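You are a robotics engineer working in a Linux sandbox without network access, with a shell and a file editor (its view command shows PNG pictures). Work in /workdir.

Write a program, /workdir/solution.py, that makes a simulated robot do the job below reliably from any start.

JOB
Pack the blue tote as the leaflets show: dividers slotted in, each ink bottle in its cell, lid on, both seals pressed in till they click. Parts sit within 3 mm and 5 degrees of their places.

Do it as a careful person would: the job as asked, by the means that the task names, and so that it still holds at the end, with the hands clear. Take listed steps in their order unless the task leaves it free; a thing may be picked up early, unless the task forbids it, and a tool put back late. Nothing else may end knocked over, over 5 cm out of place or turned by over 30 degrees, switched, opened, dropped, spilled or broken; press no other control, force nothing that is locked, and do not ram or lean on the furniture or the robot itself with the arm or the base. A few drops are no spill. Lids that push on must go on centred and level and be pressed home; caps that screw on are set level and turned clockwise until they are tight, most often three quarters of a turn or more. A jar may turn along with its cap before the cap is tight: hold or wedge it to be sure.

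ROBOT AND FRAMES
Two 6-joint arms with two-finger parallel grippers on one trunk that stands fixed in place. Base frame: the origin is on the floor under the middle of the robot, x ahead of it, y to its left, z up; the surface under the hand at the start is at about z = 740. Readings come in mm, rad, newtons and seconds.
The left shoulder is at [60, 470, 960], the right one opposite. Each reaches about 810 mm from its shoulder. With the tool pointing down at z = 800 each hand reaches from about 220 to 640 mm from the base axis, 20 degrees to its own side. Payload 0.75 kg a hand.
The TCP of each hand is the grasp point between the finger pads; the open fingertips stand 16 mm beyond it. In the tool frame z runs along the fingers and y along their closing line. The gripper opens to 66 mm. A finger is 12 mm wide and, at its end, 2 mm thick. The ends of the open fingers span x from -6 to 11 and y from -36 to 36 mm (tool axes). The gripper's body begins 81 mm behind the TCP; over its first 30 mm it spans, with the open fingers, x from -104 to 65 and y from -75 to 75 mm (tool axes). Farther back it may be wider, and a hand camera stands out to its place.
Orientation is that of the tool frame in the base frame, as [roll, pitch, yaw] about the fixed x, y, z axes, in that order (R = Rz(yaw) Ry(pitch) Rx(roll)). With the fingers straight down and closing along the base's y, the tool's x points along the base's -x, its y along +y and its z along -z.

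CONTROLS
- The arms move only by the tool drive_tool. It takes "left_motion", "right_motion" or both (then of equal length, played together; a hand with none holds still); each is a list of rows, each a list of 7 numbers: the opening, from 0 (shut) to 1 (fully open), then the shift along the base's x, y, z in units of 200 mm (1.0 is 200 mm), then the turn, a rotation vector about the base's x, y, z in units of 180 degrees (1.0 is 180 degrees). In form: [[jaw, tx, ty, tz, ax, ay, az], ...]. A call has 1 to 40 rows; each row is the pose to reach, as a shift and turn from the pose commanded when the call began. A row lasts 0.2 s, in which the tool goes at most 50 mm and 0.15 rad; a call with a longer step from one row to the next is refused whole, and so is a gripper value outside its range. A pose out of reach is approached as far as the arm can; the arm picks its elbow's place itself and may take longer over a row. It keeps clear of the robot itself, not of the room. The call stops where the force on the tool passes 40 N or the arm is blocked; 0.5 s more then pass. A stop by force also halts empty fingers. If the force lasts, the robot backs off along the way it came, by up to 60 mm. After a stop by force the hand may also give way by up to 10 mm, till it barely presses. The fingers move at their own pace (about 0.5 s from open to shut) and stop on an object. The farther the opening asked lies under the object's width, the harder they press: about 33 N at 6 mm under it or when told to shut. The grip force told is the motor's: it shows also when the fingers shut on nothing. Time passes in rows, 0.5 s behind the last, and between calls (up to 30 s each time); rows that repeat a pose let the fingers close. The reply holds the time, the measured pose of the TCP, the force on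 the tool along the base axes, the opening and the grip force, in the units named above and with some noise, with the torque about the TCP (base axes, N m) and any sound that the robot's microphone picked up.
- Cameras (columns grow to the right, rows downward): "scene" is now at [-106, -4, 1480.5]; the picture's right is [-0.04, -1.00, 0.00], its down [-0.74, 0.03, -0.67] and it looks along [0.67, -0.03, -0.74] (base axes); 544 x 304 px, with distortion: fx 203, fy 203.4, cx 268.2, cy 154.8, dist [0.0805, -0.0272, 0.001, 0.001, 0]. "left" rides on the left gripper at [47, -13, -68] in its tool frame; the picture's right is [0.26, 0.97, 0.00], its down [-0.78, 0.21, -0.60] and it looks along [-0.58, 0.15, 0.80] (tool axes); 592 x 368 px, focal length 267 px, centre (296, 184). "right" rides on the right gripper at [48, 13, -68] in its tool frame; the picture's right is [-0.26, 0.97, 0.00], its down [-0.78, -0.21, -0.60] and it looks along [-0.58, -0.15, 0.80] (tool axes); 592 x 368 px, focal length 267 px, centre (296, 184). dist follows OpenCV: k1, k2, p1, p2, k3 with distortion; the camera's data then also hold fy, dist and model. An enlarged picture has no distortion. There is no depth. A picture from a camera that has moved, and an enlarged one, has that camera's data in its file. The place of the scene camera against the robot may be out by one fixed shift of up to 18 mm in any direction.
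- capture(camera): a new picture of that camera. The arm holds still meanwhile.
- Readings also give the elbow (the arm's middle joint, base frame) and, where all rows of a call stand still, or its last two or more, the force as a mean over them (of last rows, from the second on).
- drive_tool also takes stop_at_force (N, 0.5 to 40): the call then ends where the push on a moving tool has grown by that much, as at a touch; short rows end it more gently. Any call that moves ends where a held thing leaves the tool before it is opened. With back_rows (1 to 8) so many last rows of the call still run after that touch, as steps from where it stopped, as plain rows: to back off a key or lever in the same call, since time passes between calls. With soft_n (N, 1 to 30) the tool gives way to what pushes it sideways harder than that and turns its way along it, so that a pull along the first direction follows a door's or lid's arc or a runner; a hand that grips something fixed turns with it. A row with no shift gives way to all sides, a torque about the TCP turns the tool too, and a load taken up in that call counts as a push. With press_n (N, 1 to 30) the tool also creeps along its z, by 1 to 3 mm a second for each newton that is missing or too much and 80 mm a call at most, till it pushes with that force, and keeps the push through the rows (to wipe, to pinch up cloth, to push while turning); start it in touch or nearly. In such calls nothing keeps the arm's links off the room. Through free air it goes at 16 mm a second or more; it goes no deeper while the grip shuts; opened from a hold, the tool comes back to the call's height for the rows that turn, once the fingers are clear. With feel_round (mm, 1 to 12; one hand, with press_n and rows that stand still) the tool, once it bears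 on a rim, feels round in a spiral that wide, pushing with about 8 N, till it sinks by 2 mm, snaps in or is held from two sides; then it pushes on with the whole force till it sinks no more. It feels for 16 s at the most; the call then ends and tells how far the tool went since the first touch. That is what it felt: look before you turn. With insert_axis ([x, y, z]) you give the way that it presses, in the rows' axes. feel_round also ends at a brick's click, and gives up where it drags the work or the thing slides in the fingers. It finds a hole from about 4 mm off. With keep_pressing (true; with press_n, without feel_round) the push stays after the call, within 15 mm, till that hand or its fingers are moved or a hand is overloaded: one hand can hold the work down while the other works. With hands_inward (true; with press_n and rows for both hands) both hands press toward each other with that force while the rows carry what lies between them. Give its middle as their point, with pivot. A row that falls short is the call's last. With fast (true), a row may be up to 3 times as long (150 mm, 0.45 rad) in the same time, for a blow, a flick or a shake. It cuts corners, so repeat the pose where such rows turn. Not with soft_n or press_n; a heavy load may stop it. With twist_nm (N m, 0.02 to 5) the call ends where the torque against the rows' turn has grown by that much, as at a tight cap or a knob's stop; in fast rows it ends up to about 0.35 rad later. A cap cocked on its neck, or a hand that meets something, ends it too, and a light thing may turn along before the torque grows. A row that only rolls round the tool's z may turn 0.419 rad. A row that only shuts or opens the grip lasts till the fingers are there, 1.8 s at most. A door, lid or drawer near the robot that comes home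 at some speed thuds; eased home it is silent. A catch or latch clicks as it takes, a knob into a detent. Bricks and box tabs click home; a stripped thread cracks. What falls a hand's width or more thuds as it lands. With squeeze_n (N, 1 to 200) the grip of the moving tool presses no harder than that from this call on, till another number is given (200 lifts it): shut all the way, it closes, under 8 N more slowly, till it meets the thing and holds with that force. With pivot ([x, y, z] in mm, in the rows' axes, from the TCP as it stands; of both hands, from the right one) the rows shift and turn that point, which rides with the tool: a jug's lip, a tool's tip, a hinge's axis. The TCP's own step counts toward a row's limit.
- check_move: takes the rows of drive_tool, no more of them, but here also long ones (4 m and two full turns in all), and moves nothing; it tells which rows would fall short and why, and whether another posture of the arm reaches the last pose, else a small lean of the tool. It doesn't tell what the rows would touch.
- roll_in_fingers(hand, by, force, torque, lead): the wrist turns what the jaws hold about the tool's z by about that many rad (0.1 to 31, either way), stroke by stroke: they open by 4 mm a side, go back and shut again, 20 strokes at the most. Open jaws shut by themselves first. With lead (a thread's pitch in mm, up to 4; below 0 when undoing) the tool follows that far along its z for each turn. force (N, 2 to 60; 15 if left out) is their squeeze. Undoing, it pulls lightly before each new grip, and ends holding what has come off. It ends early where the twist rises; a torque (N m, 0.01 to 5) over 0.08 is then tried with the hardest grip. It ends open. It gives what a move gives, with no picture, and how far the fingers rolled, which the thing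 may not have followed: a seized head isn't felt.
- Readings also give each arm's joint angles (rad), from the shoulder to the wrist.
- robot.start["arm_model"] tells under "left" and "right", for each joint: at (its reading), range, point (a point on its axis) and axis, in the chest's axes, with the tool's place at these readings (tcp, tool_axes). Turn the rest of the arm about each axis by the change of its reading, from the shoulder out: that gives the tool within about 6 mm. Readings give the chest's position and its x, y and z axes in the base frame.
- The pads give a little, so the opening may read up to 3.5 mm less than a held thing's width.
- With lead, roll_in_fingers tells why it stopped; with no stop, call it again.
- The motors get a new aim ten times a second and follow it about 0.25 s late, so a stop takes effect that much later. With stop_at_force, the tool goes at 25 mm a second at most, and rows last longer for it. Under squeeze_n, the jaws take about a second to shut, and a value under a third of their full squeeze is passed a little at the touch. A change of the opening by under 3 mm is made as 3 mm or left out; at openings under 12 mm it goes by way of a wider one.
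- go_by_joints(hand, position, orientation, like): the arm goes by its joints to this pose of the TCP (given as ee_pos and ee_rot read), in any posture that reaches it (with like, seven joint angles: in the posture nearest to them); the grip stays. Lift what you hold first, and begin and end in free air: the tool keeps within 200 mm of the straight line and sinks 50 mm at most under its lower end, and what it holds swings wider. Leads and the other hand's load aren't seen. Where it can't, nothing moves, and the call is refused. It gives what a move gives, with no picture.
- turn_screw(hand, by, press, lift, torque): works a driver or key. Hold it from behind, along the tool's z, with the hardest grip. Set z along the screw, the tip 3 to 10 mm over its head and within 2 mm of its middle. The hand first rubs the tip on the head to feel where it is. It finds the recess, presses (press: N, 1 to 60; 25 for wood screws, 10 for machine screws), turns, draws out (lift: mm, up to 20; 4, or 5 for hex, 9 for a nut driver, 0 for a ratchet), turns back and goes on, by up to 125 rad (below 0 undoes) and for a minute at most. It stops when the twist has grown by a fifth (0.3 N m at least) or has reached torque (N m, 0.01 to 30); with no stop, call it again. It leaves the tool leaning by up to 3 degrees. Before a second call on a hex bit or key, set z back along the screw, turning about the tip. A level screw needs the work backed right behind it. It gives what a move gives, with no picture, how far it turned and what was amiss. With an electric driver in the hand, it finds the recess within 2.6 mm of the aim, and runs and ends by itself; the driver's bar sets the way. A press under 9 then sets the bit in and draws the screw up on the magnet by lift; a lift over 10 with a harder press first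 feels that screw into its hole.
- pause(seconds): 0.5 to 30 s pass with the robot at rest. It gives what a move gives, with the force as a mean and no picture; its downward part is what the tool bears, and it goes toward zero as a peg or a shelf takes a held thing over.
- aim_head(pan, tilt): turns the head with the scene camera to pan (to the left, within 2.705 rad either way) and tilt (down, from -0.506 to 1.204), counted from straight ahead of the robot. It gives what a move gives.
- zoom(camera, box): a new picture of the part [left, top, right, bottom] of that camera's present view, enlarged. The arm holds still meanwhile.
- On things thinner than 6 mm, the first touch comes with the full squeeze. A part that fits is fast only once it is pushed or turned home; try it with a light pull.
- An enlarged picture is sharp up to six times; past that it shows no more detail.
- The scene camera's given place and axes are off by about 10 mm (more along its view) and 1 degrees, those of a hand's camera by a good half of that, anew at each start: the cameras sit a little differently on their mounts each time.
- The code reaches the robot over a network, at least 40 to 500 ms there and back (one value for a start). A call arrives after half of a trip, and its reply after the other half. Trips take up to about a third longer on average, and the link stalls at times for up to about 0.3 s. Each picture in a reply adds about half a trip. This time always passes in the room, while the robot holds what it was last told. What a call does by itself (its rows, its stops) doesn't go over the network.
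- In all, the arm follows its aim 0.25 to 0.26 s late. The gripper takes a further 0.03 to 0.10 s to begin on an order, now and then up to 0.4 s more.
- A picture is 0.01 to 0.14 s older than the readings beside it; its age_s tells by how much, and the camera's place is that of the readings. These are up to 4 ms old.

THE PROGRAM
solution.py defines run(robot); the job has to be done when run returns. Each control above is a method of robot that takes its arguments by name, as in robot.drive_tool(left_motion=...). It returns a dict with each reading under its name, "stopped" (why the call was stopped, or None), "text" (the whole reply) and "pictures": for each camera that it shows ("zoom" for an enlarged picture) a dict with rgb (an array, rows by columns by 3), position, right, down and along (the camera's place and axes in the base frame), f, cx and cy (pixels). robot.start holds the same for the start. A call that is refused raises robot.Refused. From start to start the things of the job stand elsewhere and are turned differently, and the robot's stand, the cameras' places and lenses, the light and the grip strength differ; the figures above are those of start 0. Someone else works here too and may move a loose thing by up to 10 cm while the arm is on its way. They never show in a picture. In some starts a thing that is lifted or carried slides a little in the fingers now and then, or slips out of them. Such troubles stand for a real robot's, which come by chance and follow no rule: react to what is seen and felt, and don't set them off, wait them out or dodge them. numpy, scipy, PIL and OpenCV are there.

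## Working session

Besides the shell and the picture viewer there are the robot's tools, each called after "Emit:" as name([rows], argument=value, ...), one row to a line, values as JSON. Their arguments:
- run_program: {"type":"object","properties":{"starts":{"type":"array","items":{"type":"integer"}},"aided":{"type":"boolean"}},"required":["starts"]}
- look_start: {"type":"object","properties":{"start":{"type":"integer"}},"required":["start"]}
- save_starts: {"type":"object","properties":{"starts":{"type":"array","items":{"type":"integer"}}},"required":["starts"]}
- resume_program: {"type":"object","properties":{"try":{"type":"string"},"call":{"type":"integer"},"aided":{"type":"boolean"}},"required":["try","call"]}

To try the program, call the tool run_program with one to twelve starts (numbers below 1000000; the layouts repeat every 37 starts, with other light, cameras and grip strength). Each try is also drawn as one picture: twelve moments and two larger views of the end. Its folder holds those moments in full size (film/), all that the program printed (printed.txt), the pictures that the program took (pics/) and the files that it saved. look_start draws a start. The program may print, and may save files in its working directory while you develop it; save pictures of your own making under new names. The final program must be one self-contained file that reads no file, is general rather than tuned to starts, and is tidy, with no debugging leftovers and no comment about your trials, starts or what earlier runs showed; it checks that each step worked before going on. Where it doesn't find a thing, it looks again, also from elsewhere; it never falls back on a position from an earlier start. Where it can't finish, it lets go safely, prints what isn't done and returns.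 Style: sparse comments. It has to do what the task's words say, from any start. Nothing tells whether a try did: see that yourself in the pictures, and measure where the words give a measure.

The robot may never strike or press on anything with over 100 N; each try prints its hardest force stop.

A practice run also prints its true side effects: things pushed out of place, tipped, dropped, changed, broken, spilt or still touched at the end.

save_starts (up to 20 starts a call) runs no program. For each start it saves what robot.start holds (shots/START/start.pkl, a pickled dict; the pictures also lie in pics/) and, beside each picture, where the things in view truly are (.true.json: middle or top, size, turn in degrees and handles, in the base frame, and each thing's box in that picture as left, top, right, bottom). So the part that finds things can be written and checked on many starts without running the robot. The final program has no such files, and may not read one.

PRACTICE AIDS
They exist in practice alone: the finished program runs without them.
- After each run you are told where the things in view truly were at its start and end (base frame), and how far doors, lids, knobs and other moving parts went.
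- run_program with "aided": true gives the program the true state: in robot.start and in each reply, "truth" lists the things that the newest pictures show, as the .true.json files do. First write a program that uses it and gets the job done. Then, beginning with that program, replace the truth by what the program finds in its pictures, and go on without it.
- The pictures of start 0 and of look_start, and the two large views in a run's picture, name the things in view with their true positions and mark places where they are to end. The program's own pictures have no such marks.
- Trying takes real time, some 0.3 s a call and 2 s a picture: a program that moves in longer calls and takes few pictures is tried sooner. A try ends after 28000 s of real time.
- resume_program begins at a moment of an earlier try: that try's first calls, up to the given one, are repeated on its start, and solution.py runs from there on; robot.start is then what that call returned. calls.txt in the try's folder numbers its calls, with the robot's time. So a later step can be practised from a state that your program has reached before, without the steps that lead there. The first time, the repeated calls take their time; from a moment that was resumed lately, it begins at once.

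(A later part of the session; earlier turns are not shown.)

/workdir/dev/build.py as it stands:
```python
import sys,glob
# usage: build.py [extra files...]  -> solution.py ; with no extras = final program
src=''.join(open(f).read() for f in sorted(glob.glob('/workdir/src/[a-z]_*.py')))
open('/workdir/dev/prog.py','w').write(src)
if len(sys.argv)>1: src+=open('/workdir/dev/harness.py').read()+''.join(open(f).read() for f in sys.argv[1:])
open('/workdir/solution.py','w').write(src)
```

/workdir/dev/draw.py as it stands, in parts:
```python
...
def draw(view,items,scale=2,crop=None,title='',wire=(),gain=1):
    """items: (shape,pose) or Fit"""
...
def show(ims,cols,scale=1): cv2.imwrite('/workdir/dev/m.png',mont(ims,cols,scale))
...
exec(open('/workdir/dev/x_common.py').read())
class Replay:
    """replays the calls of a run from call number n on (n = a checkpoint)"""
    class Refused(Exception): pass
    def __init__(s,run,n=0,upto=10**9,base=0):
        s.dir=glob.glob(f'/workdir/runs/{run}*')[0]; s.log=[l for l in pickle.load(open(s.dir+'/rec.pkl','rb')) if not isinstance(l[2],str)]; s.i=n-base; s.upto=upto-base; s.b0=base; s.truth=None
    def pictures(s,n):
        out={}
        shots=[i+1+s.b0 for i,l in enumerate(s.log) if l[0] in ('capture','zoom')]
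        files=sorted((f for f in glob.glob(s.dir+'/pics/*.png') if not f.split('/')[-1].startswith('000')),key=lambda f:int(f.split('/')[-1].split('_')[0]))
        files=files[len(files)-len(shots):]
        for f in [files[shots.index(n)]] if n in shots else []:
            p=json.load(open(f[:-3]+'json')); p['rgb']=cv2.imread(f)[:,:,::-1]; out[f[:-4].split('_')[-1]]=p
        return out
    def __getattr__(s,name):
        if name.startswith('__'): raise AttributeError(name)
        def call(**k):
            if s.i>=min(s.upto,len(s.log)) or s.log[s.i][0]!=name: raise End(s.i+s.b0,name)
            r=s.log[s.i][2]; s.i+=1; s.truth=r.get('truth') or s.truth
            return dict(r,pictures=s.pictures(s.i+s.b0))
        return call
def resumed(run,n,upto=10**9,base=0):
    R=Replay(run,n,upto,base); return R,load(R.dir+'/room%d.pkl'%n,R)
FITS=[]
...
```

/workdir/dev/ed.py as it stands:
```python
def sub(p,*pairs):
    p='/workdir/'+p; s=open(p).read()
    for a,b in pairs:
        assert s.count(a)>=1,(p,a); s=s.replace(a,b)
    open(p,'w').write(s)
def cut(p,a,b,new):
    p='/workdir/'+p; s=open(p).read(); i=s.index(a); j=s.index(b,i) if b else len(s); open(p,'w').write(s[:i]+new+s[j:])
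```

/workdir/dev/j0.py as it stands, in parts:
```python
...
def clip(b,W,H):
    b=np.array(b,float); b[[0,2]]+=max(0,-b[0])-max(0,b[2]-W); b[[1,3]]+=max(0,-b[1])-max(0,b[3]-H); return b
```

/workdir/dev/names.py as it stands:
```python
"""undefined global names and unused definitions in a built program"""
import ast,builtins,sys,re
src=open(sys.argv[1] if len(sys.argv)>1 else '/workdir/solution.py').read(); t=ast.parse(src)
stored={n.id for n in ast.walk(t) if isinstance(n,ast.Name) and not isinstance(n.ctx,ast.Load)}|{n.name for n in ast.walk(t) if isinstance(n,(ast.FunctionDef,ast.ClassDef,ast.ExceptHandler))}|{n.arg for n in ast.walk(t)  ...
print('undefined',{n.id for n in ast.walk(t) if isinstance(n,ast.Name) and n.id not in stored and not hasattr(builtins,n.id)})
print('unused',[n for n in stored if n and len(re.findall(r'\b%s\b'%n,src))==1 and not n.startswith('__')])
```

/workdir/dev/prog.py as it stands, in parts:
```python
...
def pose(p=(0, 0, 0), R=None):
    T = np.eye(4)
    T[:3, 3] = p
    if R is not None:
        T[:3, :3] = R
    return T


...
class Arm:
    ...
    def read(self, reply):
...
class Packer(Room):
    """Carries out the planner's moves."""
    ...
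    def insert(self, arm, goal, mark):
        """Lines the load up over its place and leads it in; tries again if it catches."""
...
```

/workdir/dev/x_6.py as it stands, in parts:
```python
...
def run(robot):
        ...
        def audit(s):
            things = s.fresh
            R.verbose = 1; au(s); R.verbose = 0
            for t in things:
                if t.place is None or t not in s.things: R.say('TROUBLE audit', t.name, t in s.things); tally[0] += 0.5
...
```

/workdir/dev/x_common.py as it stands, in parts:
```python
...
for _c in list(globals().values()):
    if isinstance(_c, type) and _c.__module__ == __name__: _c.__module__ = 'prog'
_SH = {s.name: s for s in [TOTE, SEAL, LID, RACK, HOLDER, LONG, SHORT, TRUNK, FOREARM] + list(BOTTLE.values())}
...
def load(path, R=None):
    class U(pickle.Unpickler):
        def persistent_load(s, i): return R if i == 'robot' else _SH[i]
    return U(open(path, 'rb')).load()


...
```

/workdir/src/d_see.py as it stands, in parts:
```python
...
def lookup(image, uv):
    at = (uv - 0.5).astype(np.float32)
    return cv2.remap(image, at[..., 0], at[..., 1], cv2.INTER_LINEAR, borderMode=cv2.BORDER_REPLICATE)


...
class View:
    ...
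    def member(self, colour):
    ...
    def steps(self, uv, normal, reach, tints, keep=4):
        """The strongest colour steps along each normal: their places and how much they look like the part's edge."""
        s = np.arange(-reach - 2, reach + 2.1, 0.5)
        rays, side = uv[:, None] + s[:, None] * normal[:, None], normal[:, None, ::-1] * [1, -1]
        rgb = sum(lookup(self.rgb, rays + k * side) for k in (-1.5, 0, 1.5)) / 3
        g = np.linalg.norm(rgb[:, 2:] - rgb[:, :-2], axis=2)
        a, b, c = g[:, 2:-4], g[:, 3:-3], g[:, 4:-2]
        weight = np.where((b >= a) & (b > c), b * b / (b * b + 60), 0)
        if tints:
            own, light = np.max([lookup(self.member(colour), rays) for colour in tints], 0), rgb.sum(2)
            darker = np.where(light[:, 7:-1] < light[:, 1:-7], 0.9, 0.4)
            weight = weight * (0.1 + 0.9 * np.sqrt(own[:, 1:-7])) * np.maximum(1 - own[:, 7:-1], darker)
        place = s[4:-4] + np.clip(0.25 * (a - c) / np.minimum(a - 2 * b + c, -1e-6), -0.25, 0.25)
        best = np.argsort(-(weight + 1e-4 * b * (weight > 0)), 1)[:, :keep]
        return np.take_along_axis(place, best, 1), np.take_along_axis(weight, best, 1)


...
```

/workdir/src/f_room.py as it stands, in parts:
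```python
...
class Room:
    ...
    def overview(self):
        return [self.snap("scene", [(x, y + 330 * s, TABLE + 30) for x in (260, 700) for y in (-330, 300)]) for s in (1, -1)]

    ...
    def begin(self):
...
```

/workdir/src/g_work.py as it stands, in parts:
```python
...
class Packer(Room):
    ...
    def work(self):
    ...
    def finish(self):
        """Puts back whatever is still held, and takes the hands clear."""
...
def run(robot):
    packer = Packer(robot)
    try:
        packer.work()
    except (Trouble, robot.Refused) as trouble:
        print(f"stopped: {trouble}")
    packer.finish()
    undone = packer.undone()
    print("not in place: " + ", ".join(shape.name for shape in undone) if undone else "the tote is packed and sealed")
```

View /workdir/dev/m.png

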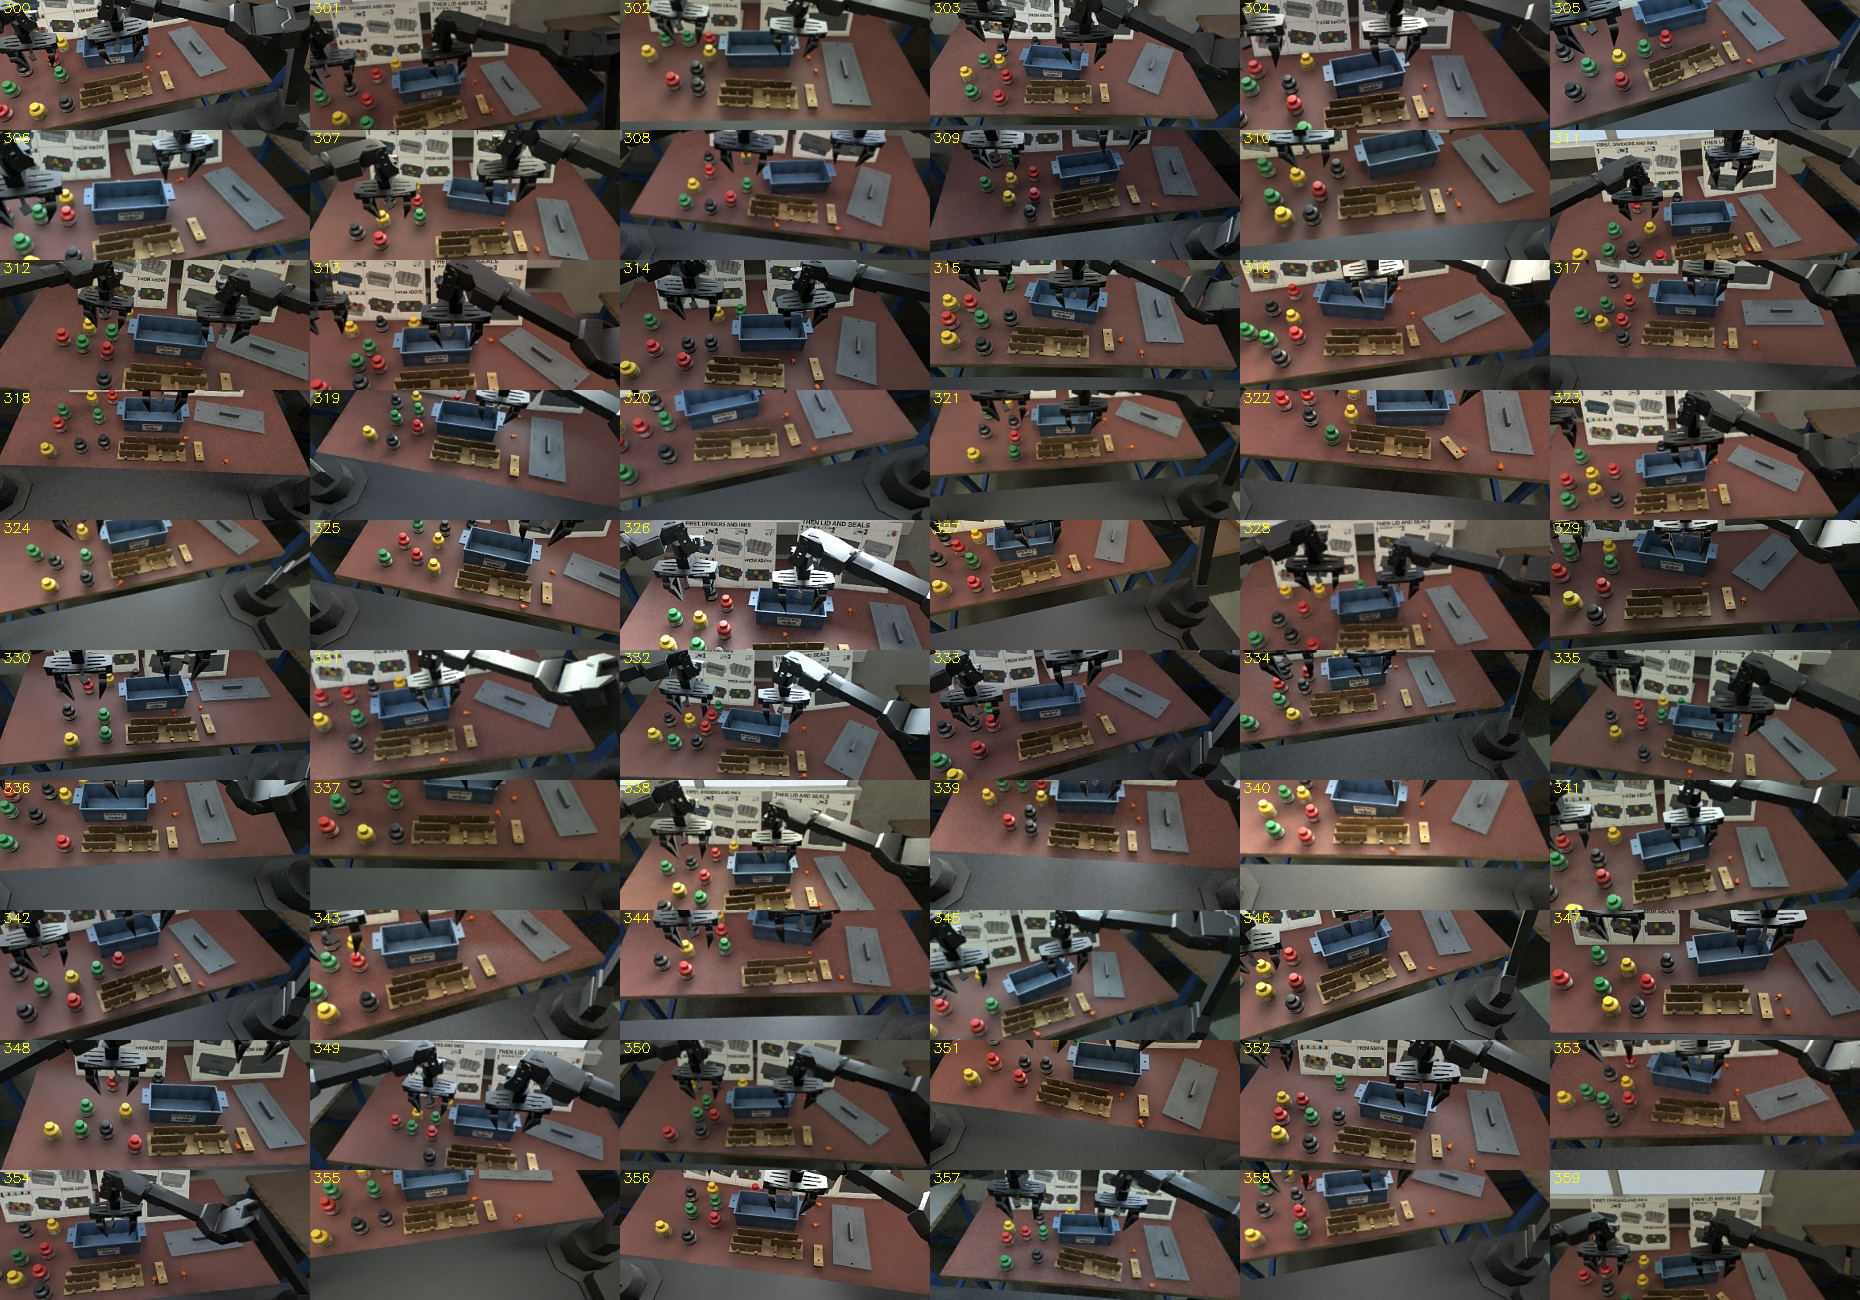

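```bash
cd /workdir; cat > /tmp/e.py <<'E'
import sys; sys.path.insert(0,'/workdir/dev')
from ed import *
sub('src/d_see.py',("""            own, light = np.max([lookup(self.member(colour), rays) for colour in tints], 0), rgb.sum(2)
""","""            glare = np.clip((rgb.min(2) - 160) / 50, 0, 1)
            own, light = np.max([glare] + [lookup(self.member(colour), rays) for colour in tints], 0), rgb.sum(2)
"""))
sub('src/f_room.py',("for x in (260, 700) for y in (-330, 300)","for x in (280, 760) for y in (-330, 300)"))
sub('dev/x_6.py',("            things = s.fresh\n","            things = [t for t in s.things if t.place is not None]\n"))
E
python /tmp/e.py; python dev/build.py; python /tmp/t.py; cat > /tmp/t.py <<'E'
exec(open('/workdir/dev/draw.py').read())
R=Replay('029_start196'); R.start=pickle.load(open('/workdir/shots/196/start.pkl','rb'))
room=Packer(R)
try: room.begin()
except (End,Trouble) as e: print('end',e)
ims=[]
for f in FITS:
    print(f.count,f.expected,f.share,f.pose[:3,3]); ims.append(draw(f.views[0],[f],1.5))
show(ims,2)
E
python /tmp/t.py
```

```text
end (7, 'drive_tool')
337 338 0.9970414201183432 [ 638.68 -155.08  762.3 ]
```

View /workdir/dev/m.png

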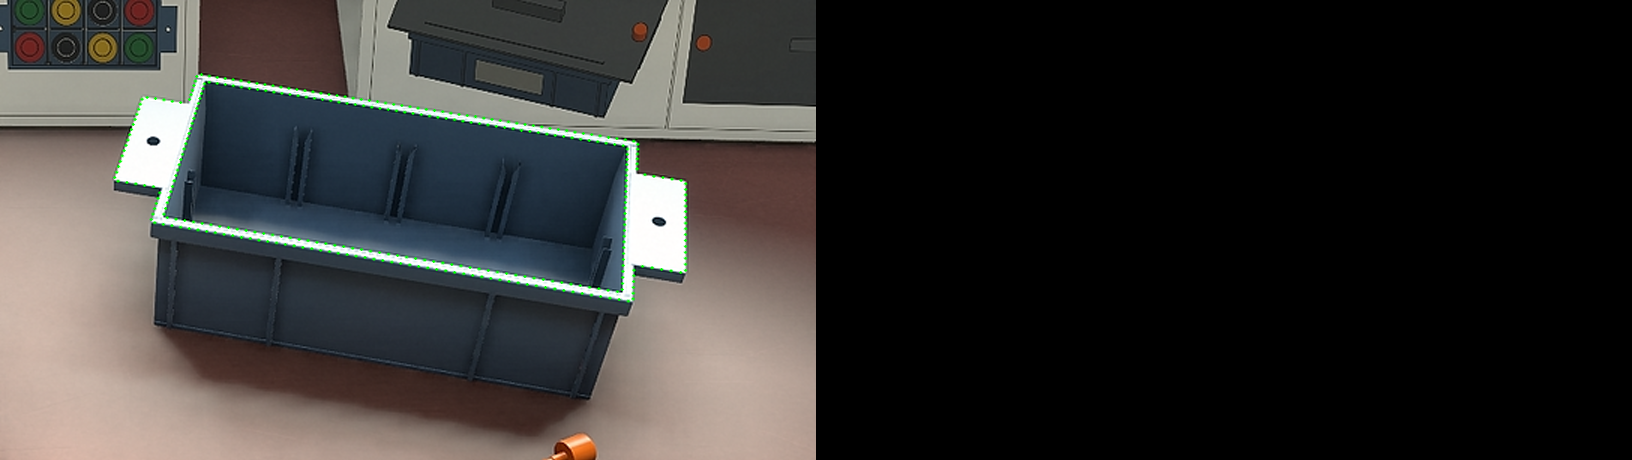

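Emit:
save_starts(starts=[195])

```text
shots/195: start.pkl, pics/000_scene.true.json, pics/000_right.true.json, pics/000_left.true.json
```

```bash
cd /workdir; python - <<'E'
import sys; sys.path.insert(0,'/workdir/dev')
from ed import *
sub('src/g_work.py',("""    try:
        packer.work()
    except (Trouble, robot.Refused) as trouble:
        print(f"stopped: {trouble}")
    packer.finish()
    undone = packer.undone()
""","""    try:
        packer.work()
    except (Trouble, robot.Refused) as trouble:
        print(f"stopped: {trouble}")
    finally:
        packer.finish()
    undone = packer.undone()
"""))
E
python dev/build.py dev/x_common.py dev/x_spy.py dev/x_6.py; python dev/names.py; cat > /tmp/smoke.py <<'E'
import sys,os,pickle,glob,json,cv2
run,n=sys.argv[1],sys.argv[2]
src=open('/workdir/dev/draw.py').read()
src=src[src.index('class Replay'):src.index('def resumed')]
class End(BaseException): pass
exec(src)
R=Replay(run); R.start=pickle.load(open(f'/workdir/shots/{n}/start.pkl','rb'))
os.makedirs('/tmp/sm',exist_ok=True); os.chdir('/tmp/sm')
g={'__name__':'solution'}; exec(open('/workdir/solution.py').read(),g)
try: g['run'](R)
except End as e: print('End',e)
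print(open('log.txt').read()[-1500:])
E
python /tmp/smoke.py 029_start195 195
```

```text
undefined set()
unused ['copyreg', 'compare', 'rc', 'persistent_id', 'cube', 'persistent_load']
End (114, 'drive_tool')
CAL left True 15 [ 0.5 -0.   0.2 -2.   1.2  1. ]
CAL right True 29 [-1.2 -0.1 -0.1  3.4  1.3 -3.3]
CHECKPOINT 42 t 104.0
SEARCH ['short divider'] -> ['short divider']
   fit1 tote s n[338] s1.00 d[ 0.  0.  0. -0.  0. -0.] sd[0.2 0.5 0.5 0.1 0.2 0.1]
   fit2 tote l n[338] s1.00 d[-0.4  1.5 -0.8  0.2  0.  -0. ] sd[0.7 0.4 0.6 0.2 0.1 0.1]
   fit3 tote r n[330] s0.98 d[-0.   0.2 -0.8  0.1  0.1  0.1] sd[0.3 0.2 0.4 0.2 0.1 0.1]
MOVE right long divider [ 382. -138.]->[ 518. -146.] place 0 cost 0.2 tilt 9,8 cpu 58 lacking ['short divider']
```

Emit:
run_program(starts=[195,196,198,200,211,213,215,216], aided=true)

```text
start 195: the program ran to its end; ended at 1935 s after 1151 calls; force stops 0; side effects: none; picture: runs/035_start195/film.png
truly, at the start (base frame, mm): blue tote middle [522.0, -148.0, 783.0], turned -98.0 degrees; long divider middle [382.0, -140.0, 774.0], turned -92.0 degrees; short divider middle [349.0, -61.0, 774.0], turned -92.0 degrees; short divider middle [344.0, -217.0, 774.0], turned -92.0 degrees; short divider middle [313.0, -59.0, 774.0], turned -92.0 degrees; red ink bottle middle [573.0, 298.0, 776.0], turned -37.0 degrees; black ink bottle middle [339.0, 69.0, 776.0], turned 2.0 degrees; yellow ink bottle middle [594.0, 80.0, 776.0], turned 9.0 degrees; green ink bottle middle [424.0, 223.0, 776.0], turned -75.0 degrees; green ink bottle middle [538.0, 174.0, 776.0], turned -33.0 degrees; yellow ink bottle middle [335.0, 190.0, 776.0], turned -112.0 degrees; black ink bottle middle [644.0, 168.0, 776.0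], turned 52.0 degrees; red ink bottle middle [508.0, 80.0, 776.0], turned 150.0 degrees; grey tote lid middle [493.0, -599.0, 757.0], turned 11.0 degrees; orange seal middle [629.0, -392.0, 749.0], turned -82.0 degrees; divider rack middle [346.0, -139.0, 751.0], turned -92.0 degrees
truly, at the end (base frame, mm): blue tote middle [503.0, 59.0, 783.0], turned -98.0 degrees; grey tote lid middle [503.0, 59.0, 837.0], turned 82.0 degrees; orange seal middle [484.0, -86.0, 830.0], turned -68.0 degrees; orange seal middle [523.0, 205.0, 830.0], turned 47.0 degrees; seal holder middle [365.0, -355.0, 751.0], turned -90.0 degrees; divider rack middle [345.0, -139.0, 751.0], turned -92.0 degrees
trying again: the lid does not go in
undone 0

start 196: the program ran to its end; ended at 1728 s after 969 calls; force stops 0; side effects: none; picture: runs/035_start196/film.png
truly, at the start (base frame, mm): blue tote middle [648.0, -161.0, 783.0], turned 78.0 degrees; long divider middle [441.0, -117.0, 774.0], turned -86.0 degrees; short divider middle [400.0, -41.0, 774.0], turned -86.0 degrees; short divider middle [410.0, -197.0, 774.0], turned -86.0 degrees; short divider middle [364.0, -43.0, 774.0], turned -86.0 degrees; red ink bottle middle [617.0, 119.0, 776.0], turned -5.0 degrees; black ink bottle middle [456.0, 346.0, 776.0], turned 68.0 degrees; yellow ink bottle middle [719.0, 140.0, 776.0], turned -17.0 degrees; green ink bottle middle [722.0, 338.0, 776.0], turned 123.0 degrees; green ink bottle middle [530.0, 101.0, 776.0], turned 67.0 degrees; yellow ink bottle middle [519.0, 255.0, 776.0], turned -51.0 degrees; black ink bottle middle [646.0, 252.0, 776.0], turned -17.0 degrees; red ink bottle middle [410.0, 244.0, 776.0], turned 64.0 degrees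; grey tote lid middle [505.0, -496.0, 757.0], turned -9.0 degrees; orange seal middle [506.0, -250.0, 749.0], turned -63.0 degrees; orange seal middle [386.0, -362.0, 749.0], turned -160.0 degrees
truly, at the end (base frame, mm): blue tote middle [538.0, 5.0, 783.0], turned 91.0 degrees; long divider middle [538.0, 5.0, 770.0], turned -89.0 degrees; short divider middle [538.0, 68.0, 770.0], turned -180.0 degrees; short divider middle [538.0, 5.0, 770.0], turned 1.0 degrees; short divider middle [539.0, -60.0, 770.0], turned -180.0 degrees; red ink bottle middle [505.0, 101.0, 780.0], turned 40.0 degrees; black ink bottle middle [571.0, -27.0, 780.0], turned 159.0 degrees; yellow ink bottle middle [410.0, 84.0, 776.0], turned 58.0 degrees; green ink bottle middle [569.0, 102.0, 780.0], turned 63.0 degrees; green ink bottle middle [506.0, -92.0, 780.0], turned -8.0 degrees; yellow ink bottle middle [570.0, 37.0, 780.0], turned -96.0 degrees; black ink bottle middle [505.0, 38.0, 780.0], turned -2.0 degrees; red ink bottle middle [572.0, -92.0, 780.0], turned 60.0 degrees; grey tote lid middle [505.0, -496.0, 757.0], turned -9.0 degrees; orange seal middle [502.0, -392.0, 749.0], turned -136.0 degrees; orange seal middle [386.0, -362.0, 749.0], turned -160.0 degrees
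trying again: the red bottle is not where it was
stopped: no yellow bottle is in sight and reach
undone 4

start 198: the program ran to its end; ended at 1707 s after 1070 calls; force stops 0; side effects: none; picture: runs/035_start198/film.png
truly, at the start (base frame, mm): blue tote middle [520.0, -172.0, 783.0], turned -88.0 degrees; long divider middle [393.0, -132.0, 774.0], turned -85.0 degrees; short divider middle [351.0, -57.0, 774.0], turned -85.0 degrees; short divider middle [363.0, -213.0, 774.0], turned -85.0 degrees; short divider middle [315.0, -60.0, 774.0], turned -85.0 degrees; red ink bottle middle [405.0, 78.0, 776.0], turned 26.0 degrees; black ink bottle middle [321.0, 100.0, 776.0], turned 115.0 degrees; yellow ink bottle middle [508.0, 179.0, 776.0], turned -98.0 degrees; green ink bottle middle [653.0, 178.0, 776.0], turned 175.0 degrees; green ink bottle middle [498.0, 291.0, 776.0], turned 45.0 degrees; yellow ink bottle middle [404.0, 186.0, 776.0], turned 94.0 degrees; black ink bottle middle [658.0, 263.0, 776.0], turned 25.0 degrees; red ink bottle middle [534.0, 77.0, 776.0], turned -102.0 degrees; grey tote lid middle [496.0, -594.0, 757.0], turned 169.0 degrees; orange seal middle [301.0, -433.0, 749.0], turned 67.0 degrees; divider rack middle [357.0, -135.0, 751.0], turned -85.0 degrees
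truly, at the end (base frame, mm): blue tote middle [499.0, 60.0, 783.0], turned -98.0 degrees; grey tote lid middle [500.0, 60.0, 837.0], turned 82.0 degrees; orange seal middle [520.0, 205.0, 830.0], turned 71.0 degrees; orange seal middle [478.0, -86.0, 830.0], turned -67.0 degrees; seal holder middle [365.0, -355.0, 751.0], turned -90.0 degrees; divider rack middle [355.0, -135.0, 751.0], turned -86.0 degrees
trying again: the red bottle is not where it was
undone 0

start 200: the program ran to its end; ended at 1621 s after 1035 calls; force stops 0; side effects: none; picture: runs/035_start200/film.png
truly, at the start (base frame, mm): blue tote middle [470.0, -200.0, 783.0], turned -96.0 degrees; long divider middle [351.0, -200.0, 774.0], turned -90.0 degrees; short divider middle [315.0, -122.0, 774.0], turned -90.0 degrees; short divider middle [315.0, -278.0, 774.0], turned -90.0 degrees; short divider middle [279.0, -122.0, 774.0], turned -90.0 degrees; red ink bottle middle [614.0, 82.0, 776.0], turned 31.0 degrees; black ink bottle middle [367.0, 101.0, 776.0], turned -61.0 degrees; yellow ink bottle middle [449.0, 28.0, 776.0], turned 4.0 degrees; green ink bottle middle [373.0, 194.0, 776.0], turned 92.0 degrees; green ink bottle middle [476.0, 184.0, 776.0], turned -174.0 degrees; yellow ink bottle middle [370.0, 298.0, 776.0], turned -107.0 degrees; black ink bottle middle [624.0, -118.0, 776.0], turned -8.0 degrees; red ink bottle middle [300.0, -3.0, 776.0], turned 80.0 degrees; grey tote lid middle [446.0, -535.0, 757.0], turned 6.0 degrees; orange seal middle [294.0, -372.0, 749.0], turned -172.0 degrees; divider rack middle [315.0, -200.0, 751.0], turned -90.0 degrees
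truly, at the end (base frame, mm): blue tote middle [469.0, 57.0, 783.0], turned -98.0 degrees; grey tote lid middle [469.0, 57.0, 837.0], turned -98.0 degrees; orange seal middle [491.0, 202.0, 830.0], turned 86.0 degrees; orange seal middle [448.0, -89.0, 830.0], turned -80.0 degrees; seal holder middle [315.0, -405.0, 751.0], turned -90.0 degrees; divider rack middle [314.0, -200.0, 751.0], turned -90.0 degrees
trying again: the black bottle is not where it was
undone 0

start 211: the program ran to its end; ended at 2448 s after 1334 calls; force stops 0; side effects: none; picture: runs/035_start211/film.png
truly, at the start (base frame, mm): blue tote middle [576.0, -44.0, 783.0], turned 97.0 degrees; long divider middle [445.0, 18.0, 774.0], turned -91.0 degrees; short divider middle [411.0, 97.0, 774.0], turned -91.0 degrees; short divider middle [407.0, -59.0, 774.0], turned -91.0 degrees; short divider middle [375.0, 97.0, 774.0], turned -91.0 degrees; red ink bottle middle [594.0, 362.0, 776.0], turned 73.0 degrees; black ink bottle middle [489.0, 327.0, 776.0], turned 143.0 degrees; yellow ink bottle middle [646.0, 185.0, 776.0], turned 48.0 degrees; green ink bottle middle [408.0, 226.0, 776.0], turned -151.0 degrees; green ink bottle middle [702.0, 287.0, 776.0], turned 15.0 degrees; yellow ink bottle middle [514.0, 173.0, 776.0], turned 101.0 degrees; black ink bottle middle [681.0, 444.0, 776.0], turned -11.0 degrees; red ink bottle middle [556.0, 450.0, 776.0], turned 157.0 degrees; grey tote lid middle [572.0, -414.0, 757.0], turned -2.0 degrees; orange seal middle [412.0, -239.0, 749.0], turned -30.0 degrees; orange seal middle [353.0, -360.0, 749.0], turned 170.0 degrees
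truly, at the end (base frame, mm): blue tote middle [543.0, -121.0, 783.0], turned 90.0 degrees; long divider middle [543.0, -121.0, 770.0], turned -90.0 degrees; short divider middle [544.0, -58.0, 770.0], turned 180.0 degrees; yellow ink bottle middle [575.0, -90.0, 780.0], turned -13.0 degrees; green ink bottle middle [575.0, -25.0, 780.0], turned -107.0 degrees; grey tote lid middle [543.0, -121.0, 837.0], turned 90.0 degrees; orange seal middle [542.0, -268.0, 830.0], turned -86.0 degrees; orange seal middle [544.0, 26.0, 830.0], turned -168.0 degrees; seal holder middle [408.0, -203.0, 751.0], turned -55.0 degrees
undone 0

start 213: the program ran to its end; ended at 1791 s after 1146 calls; force stops 0; side effects: none; picture: runs/035_start213/film.png
truly, at the start (base frame, mm): blue tote middle [516.0, -155.0, 783.0], turned -89.0 degrees; long divider middle [401.0, -150.0, 774.0], turned -90.0 degrees; short divider middle [365.0, -72.0, 774.0], turned -90.0 degrees; short divider middle [365.0, -228.0, 774.0], turned -90.0 degrees; short divider middle [329.0, -72.0, 774.0], turned -90.0 degrees; red ink bottle middle [697.0, 166.0, 776.0], turned -85.0 degrees; black ink bottle middle [328.0, 98.0, 776.0], turned 174.0 degrees; yellow ink bottle middle [590.0, 87.0, 776.0], turned -128.0 degrees; green ink bottle middle [513.0, 306.0, 776.0], turned 173.0 degrees; green ink bottle middle [439.0, 88.0, 776.0], turned -44.0 degrees; yellow ink bottle middle [327.0, 246.0, 776.0], turned -16.0 degrees; black ink bottle middle [444.0, 221.0, 776.0], turned -172.0 degrees; red ink bottle middle [640.0, -175.0, 776.0], turned 25.0 degrees; grey tote lid middle [477.0, -593.0, 757.0], turned 21.0 degrees; orange seal middle [284.0, -30.0, 749.0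], turned -58.0 degrees; seal holder middle [365.0, -355.0, 751.0], turned -90.0 degrees
truly, at the end (base frame, mm): blue tote middle [507.0, -117.0, 783.0], turned -91.0 degrees; grey tote lid middle [507.0, -117.0, 837.0], turned 89.0 degrees; orange seal middle [508.0, 30.0, 830.0], turned 85.0 degrees; orange seal middle [505.0, -264.0, 830.0], turned -57.0 degrees; seal holder middle [365.0, -355.0, 751.0], turned -90.0 degrees; divider rack middle [364.0, -151.0, 751.0], turned -90.0 degrees
trying again: the seal does not go in
undone 0

start 215: the program ran to its end; ended at 2033 s after 1187 calls; force stops 0; side effects: none; picture: runs/035_start215/film.png
truly, at the start (base frame, mm): blue tote middle [563.0, -69.0, 783.0], turned -94.0 degrees; long divider middle [382.0, -56.0, 774.0], turned -86.0 degrees; short divider middle [341.0, 20.0, 774.0], turned -86.0 degrees; short divider middle [352.0, -136.0, 774.0], turned -86.0 degrees; short divider middle [305.0, 17.0, 774.0], turned -86.0 degrees; red ink bottle middle [449.0, 182.0, 776.0], turned 84.0 degrees; black ink bottle middle [333.0, 180.0, 776.0], turned 90.0 degrees; yellow ink bottle middle [495.0, 285.0, 776.0], turned -110.0 degrees; green ink bottle middle [370.0, 264.0, 776.0], turned 13.0 degrees; green ink bottle middle [503.0, 388.0, 776.0], turned -94.0 degrees; yellow ink bottle middle [376.0, 373.0, 776.0], turned -53.0 degrees; black ink bottle middle [653.0, 275.0, 776.0], turned -122.0 degrees; red ink bottle middle [587.0, 195.0, 776.0], turned -9.0 degrees; grey tote lid middle [479.0, -463.0, 757.0], turned -7.0 degrees; orange seal middle [582.0, -320.0, 749.0], turned -11.0 degrees; orange seal middle [446.0, -54.0, 749.0], turned 31.0 degrees
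truly, at the end (base frame, mm): blue tote middle [507.0, 23.0, 783.0], turned -98.0 degrees; grey tote lid middle [507.0, 24.0, 837.0], turned -98.0 degrees; orange seal middle [486.0, -122.0, 830.0], turned -54.0 degrees; orange seal middle [527.0, 169.0, 830.0], turned -17.0 degrees; seal holder middle [365.0, -255.0, 751.0], turned -90.0 degrees
trying again: the arm was stopped
trying again: the arm was stopped
undone 0

start 216: the program ran to its end; ended at 2687 s after 1547 calls; force stops 0; side effects: none; picture: runs/035_start216/film.png
truly, at the start (base frame, mm): blue tote middle [577.0, -2.0, 783.0], turned -93.0 degrees; long divider middle [442.0, 26.0, 774.0], turned -87.0 degrees; short divider middle [402.0, 101.0, 774.0], turned -87.0 degrees; short divider middle [411.0, -54.0, 774.0], turned -87.0 degrees; short divider middle [366.0, 99.0, 774.0], turned -87.0 degrees; red ink bottle middle [613.0, 298.0, 776.0], turned 28.0 degrees; black ink bottle middle [572.0, 389.0, 776.0], turned 106.0 degrees; yellow ink bottle middle [671.0, 218.0, 776.0], turned -173.0 degrees; green ink bottle middle [448.0, 451.0, 776.0], turned -122.0 degrees; green ink bottle middle [520.0, 240.0, 776.0], turned 143.0 degrees; yellow ink bottle middle [400.0, 356.0, 776.0], turned -142.0 degrees; black ink bottle middle [694.0, 363.0, 776.0], turned 86.0 degrees; red ink bottle middle [391.0, 231.0, 776.0], turned 102.0 degrees; grey tote lid middle [541.0, -441.0, 757.0], turned -28.0 degrees; orange seal middle [411.0, -179.0, 749.0], turned 152.0 degrees; orange seal middle [379.0, -268.0, 749.0], turned 107.0 degrees
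truly, at the end (base frame, mm): blue tote middle [549.0, -134.0, 783.0], turned -90.0 degrees; short divider middle [549.0, -70.0, 770.0], turned 180.0 degrees; green ink bottle middle [581.0, -37.0, 780.0], turned 66.0 degrees; yellow ink bottle middle [581.0, -102.0, 780.0], turned -99.0 degrees; grey tote lid middle [548.0, -134.0, 837.0], turned -90.0 degrees; orange seal middle [549.0, 13.0, 830.0], turned -136.0 degrees; orange seal middle [549.0, -281.0, 830.0], turned -77.0 degrees; seal holder middle [415.0, -205.0, 751.0], turned -90.0 degrees
undone 0
```

```bash
cd /workdir; cp -r src bak/v10; cat dev/sl.sh; grep -E "^MOVE|TROUBLE|SEARCH|TRUE|STOP|CHECKPOINT|REFUSED" runs/035_start196/log.txt | cut -c1-170
```

```text
#!/bin/bash
# summary of a log
grep "MOVE\|TROUBLE\|TRUE\|SEARCH\|CHECKP\|STOP\|END" runs/$1/log.txt | sed 's/ lacking \[\]//; s/ divider//; s/ bottle//; s/\.0\b//g; s/\.\([] ]\)/\1/g; s/  */ /g; s/, 783\]/]/' | awk '/CHECKP/{c=$2;next}/TRUE/{sub(/.*TRUE [a-z]* /,"");printf " => %s",$0;next}{printf "\n%s %s", c, substr($0,1,110)}'; echo
CHECKPOINT 42 t 101.1
SEARCH ['rack', 'yellow bottle', 'long divider', 'short divider'] -> []
MOVE right tote [ 648. -166.]->[ 600. -200.] place None cost 0.6 tilt 27,26 cpu 29 lacking []
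   TRUE tote [-0.  2.  0.] tilt 0 yaw 0.0 tote [600.0, -198.0, 783.0] 98.0
CHECKPOINT 116 t 229.8
MOVE right PUSH seal [ 498. -240.] by [ 11. -73.   0.] cpu 2 lacking []
   TRUE seal [ 22.5 -50.2  -1. ] tilt 91 yaw 10.0 tote [600.0, -198.0, 783.0] 98.0
CHECKPOINT 143 t 274.2
MOVE right long divider [ 441. -120.]->[ 600. -203.] place 0 cost 1.7 tilt 17,18 cpu 4 lacking []
   TRUE long divider [ 1.  -0.1  0. ] tilt 0 yaw 0.0 tote [600.0, -198.0, 783.0] 98.0
CHECKPOINT 203 t 376.2
MOVE right short divider [364. -44.]->[ 609. -266.] place 3 cost 0.5 tilt 8,9 cpu 5 lacking []
   TRUE short divider [-0.5  1.   0. ] tilt 0 yaw 0.0 tote [602.0, -197.0, 783.0] 98.0
CHECKPOINT 250 t 461.1
MOVE right PUSH seal [ 512. -313.] by [ 13. -80.   0.] cpu 2 lacking []
   TRUE seal [ 38.8 -58.8  -0.7] tilt 91 yaw 37.0 tote [605.0, -199.0, 783.0] 99.0
CHECKPOINT 274 t 508.2
MOVE right seal [ 577. -382.]->[ 511. -406.] place None cost 8.6 tilt 24,10 cpu 3 lacking []
   TRUE seal [2.8 2.2 0. ] tilt 91 yaw 35.0 tote [605.0, -199.0, 783.0] 99.0
CHECKPOINT 306 t 566.0
MOVE right short divider [ 408. -199.]->[ 605. -204.] place 1 cost 0.9 tilt 8,9 cpu 2 lacking []
   TRUE short divider [-0.2 -1.   0. ] tilt 0 yaw 0.0 tote [607.0, -198.0, 783.0] 99.0
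CHECKPOINT 358 t 659.5
MOVE right short divider [399. -45.]->[ 597. -140.] place 2 cost 1.8 tilt 9,9 cpu 2 lacking []
   TRUE short divider [-0.1  1.   0. ] tilt 0 yaw 0.0 tote [609.0, -197.0, 783.0] 99.0
CHECKPOINT 408 t 758.9
MOVE left green bottle [532.  96.]->[410.  80.] place None cost 6.1 tilt 17,17 cpu 6 lacking []
   TRUE green bottle [-2.   4.  -0.3] tilt 0 yaw -32.0 tote [609.0, -197.0, 783.0] 99.0
CHECKPOINT 446 t 823.9
MOVE left red bottle [620. 115.]->[590. 300.] place None cost 6.4 tilt 31,30 cpu 4 lacking []
   TRUE red bottle [-1.   4.  -0.3] tilt 0 yaw -14.0 tote [609.0, -197.0, 783.0] 99.0
CHECKPOINT 481 t 884.1
MOVE right tote [ 609. -202.]->[540.   0.] place None cost 0.5 tilt 18,17 cpu 3 lacking []
   TRUE tote [-2.  5.  0.] tilt 0 yaw 0.0 tote [538.0, 5.0, 783.0] 91.0
CHECKPOINT 519 t 961.4
MOVE left black bottle [649. 248.]->[506.  32.] place 9 cost 0.9 tilt 31,31 cpu 2 lacking []
   TRUE black bottle [ 1.6 -0.1 -0.3] tilt 0 yaw -3.0 tote [538.0, 5.0, 783.0] 91.0
CHECKPOINT 566 t 1039.7
MOVE left red bottle [592. 300.]->[506.  96.] place 11 cost 1.3 tilt 17,17 cpu 3 lacking []
   TRUE red bottle [ 0.1 -1.2 -0.3] tilt 0 yaw 39.0 tote [538.0, 5.0, 783.0] 91.0
CHECKPOINT 613 t 1119.6
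MOVE left yellow bottle [523. 251.]->[571.  32.] place 6 cost 1.4 tilt 31,30 cpu 2 lacking []
   TRUE yellow bottle [-0.6 -0.1 -0.3] tilt 0 yaw -7.0 tote [538.0, 5.0, 783.0] 91.0
CHECKPOINT 668 t 1212.0
MOVE right green bottle [409.  80.]->[507. -96.] place 5 cost 1.7 tilt 31,31 cpu 2 lacking []
   TRUE green bottle [ 0.1  1.2 -0.3] tilt 0 yaw -9.0 tote [538.0, 5.0, 783.0] 91.0
CHECKPOINT 714 t 1291.5
MOVE left black bottle [459. 343.]->[571. -32.] place 8 cost 2.6 tilt 39,39 cpu 1 lacking []
   TRUE black bottle [-0.6  0.1 -0.3] tilt 0 yaw -22.0 tote [538.0, 5.0, 783.0] 91.0
CHECKPOINT 762 t 1378.0
MOVE left green bottle [727. 334.]->[571.  97.] place 4 cost 2.8 tilt 31,30 cpu 2 lacking []
   TRUE green bottle [-0.1 -0.2 -0.3] tilt 0 yaw -28.0 tote [538.0, 5.0, 783.0] 91.0
CHECKPOINT 817 t 1470.9
MOVE left red bottle [412. 241.]->[410.  80.] place None cost 6.3 tilt 0,0 cpu 2 lacking []
TROUBLE the red bottle is not where it was
CHECKPOINT 831 t 1491.1
MOVE left red bottle [476. 213.]->[410.  80.] place None cost 6.3 tilt 0,0 cpu 2 lacking []
   TRUE red bottle [-3.   5.  -0.3] tilt 0 yaw 43.0 tote [538.0, 5.0, 783.0] 91.0
CHECKPOINT 864 t 1543.2
MOVE right red bottle [409.  81.]->[572. -96.] place 10 cost 2.1 tilt 31,31 cpu 1 lacking []
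   TRUE red bottle [-1.1  0.2 -0.3] tilt 0 yaw -31.0 tote [538.0, 5.0, 783.0] 91.0
CHECKPOINT 921 t 1637.8
SEARCH [] -> []
MOVE left yellow bottle [723. 133.]->[410.  80.] place None cost 10.0 tilt 54,54 cpu 2 lacking []
   TRUE yellow bottle [ 0.   4.  -0.3] tilt 0 yaw -33.0 tote [538.0, 5.0, 783.0] 91.0
CHECKPOINT 960 t 1722.0
STOPPED no yellow bottle is in sight and reach : room.work()
```

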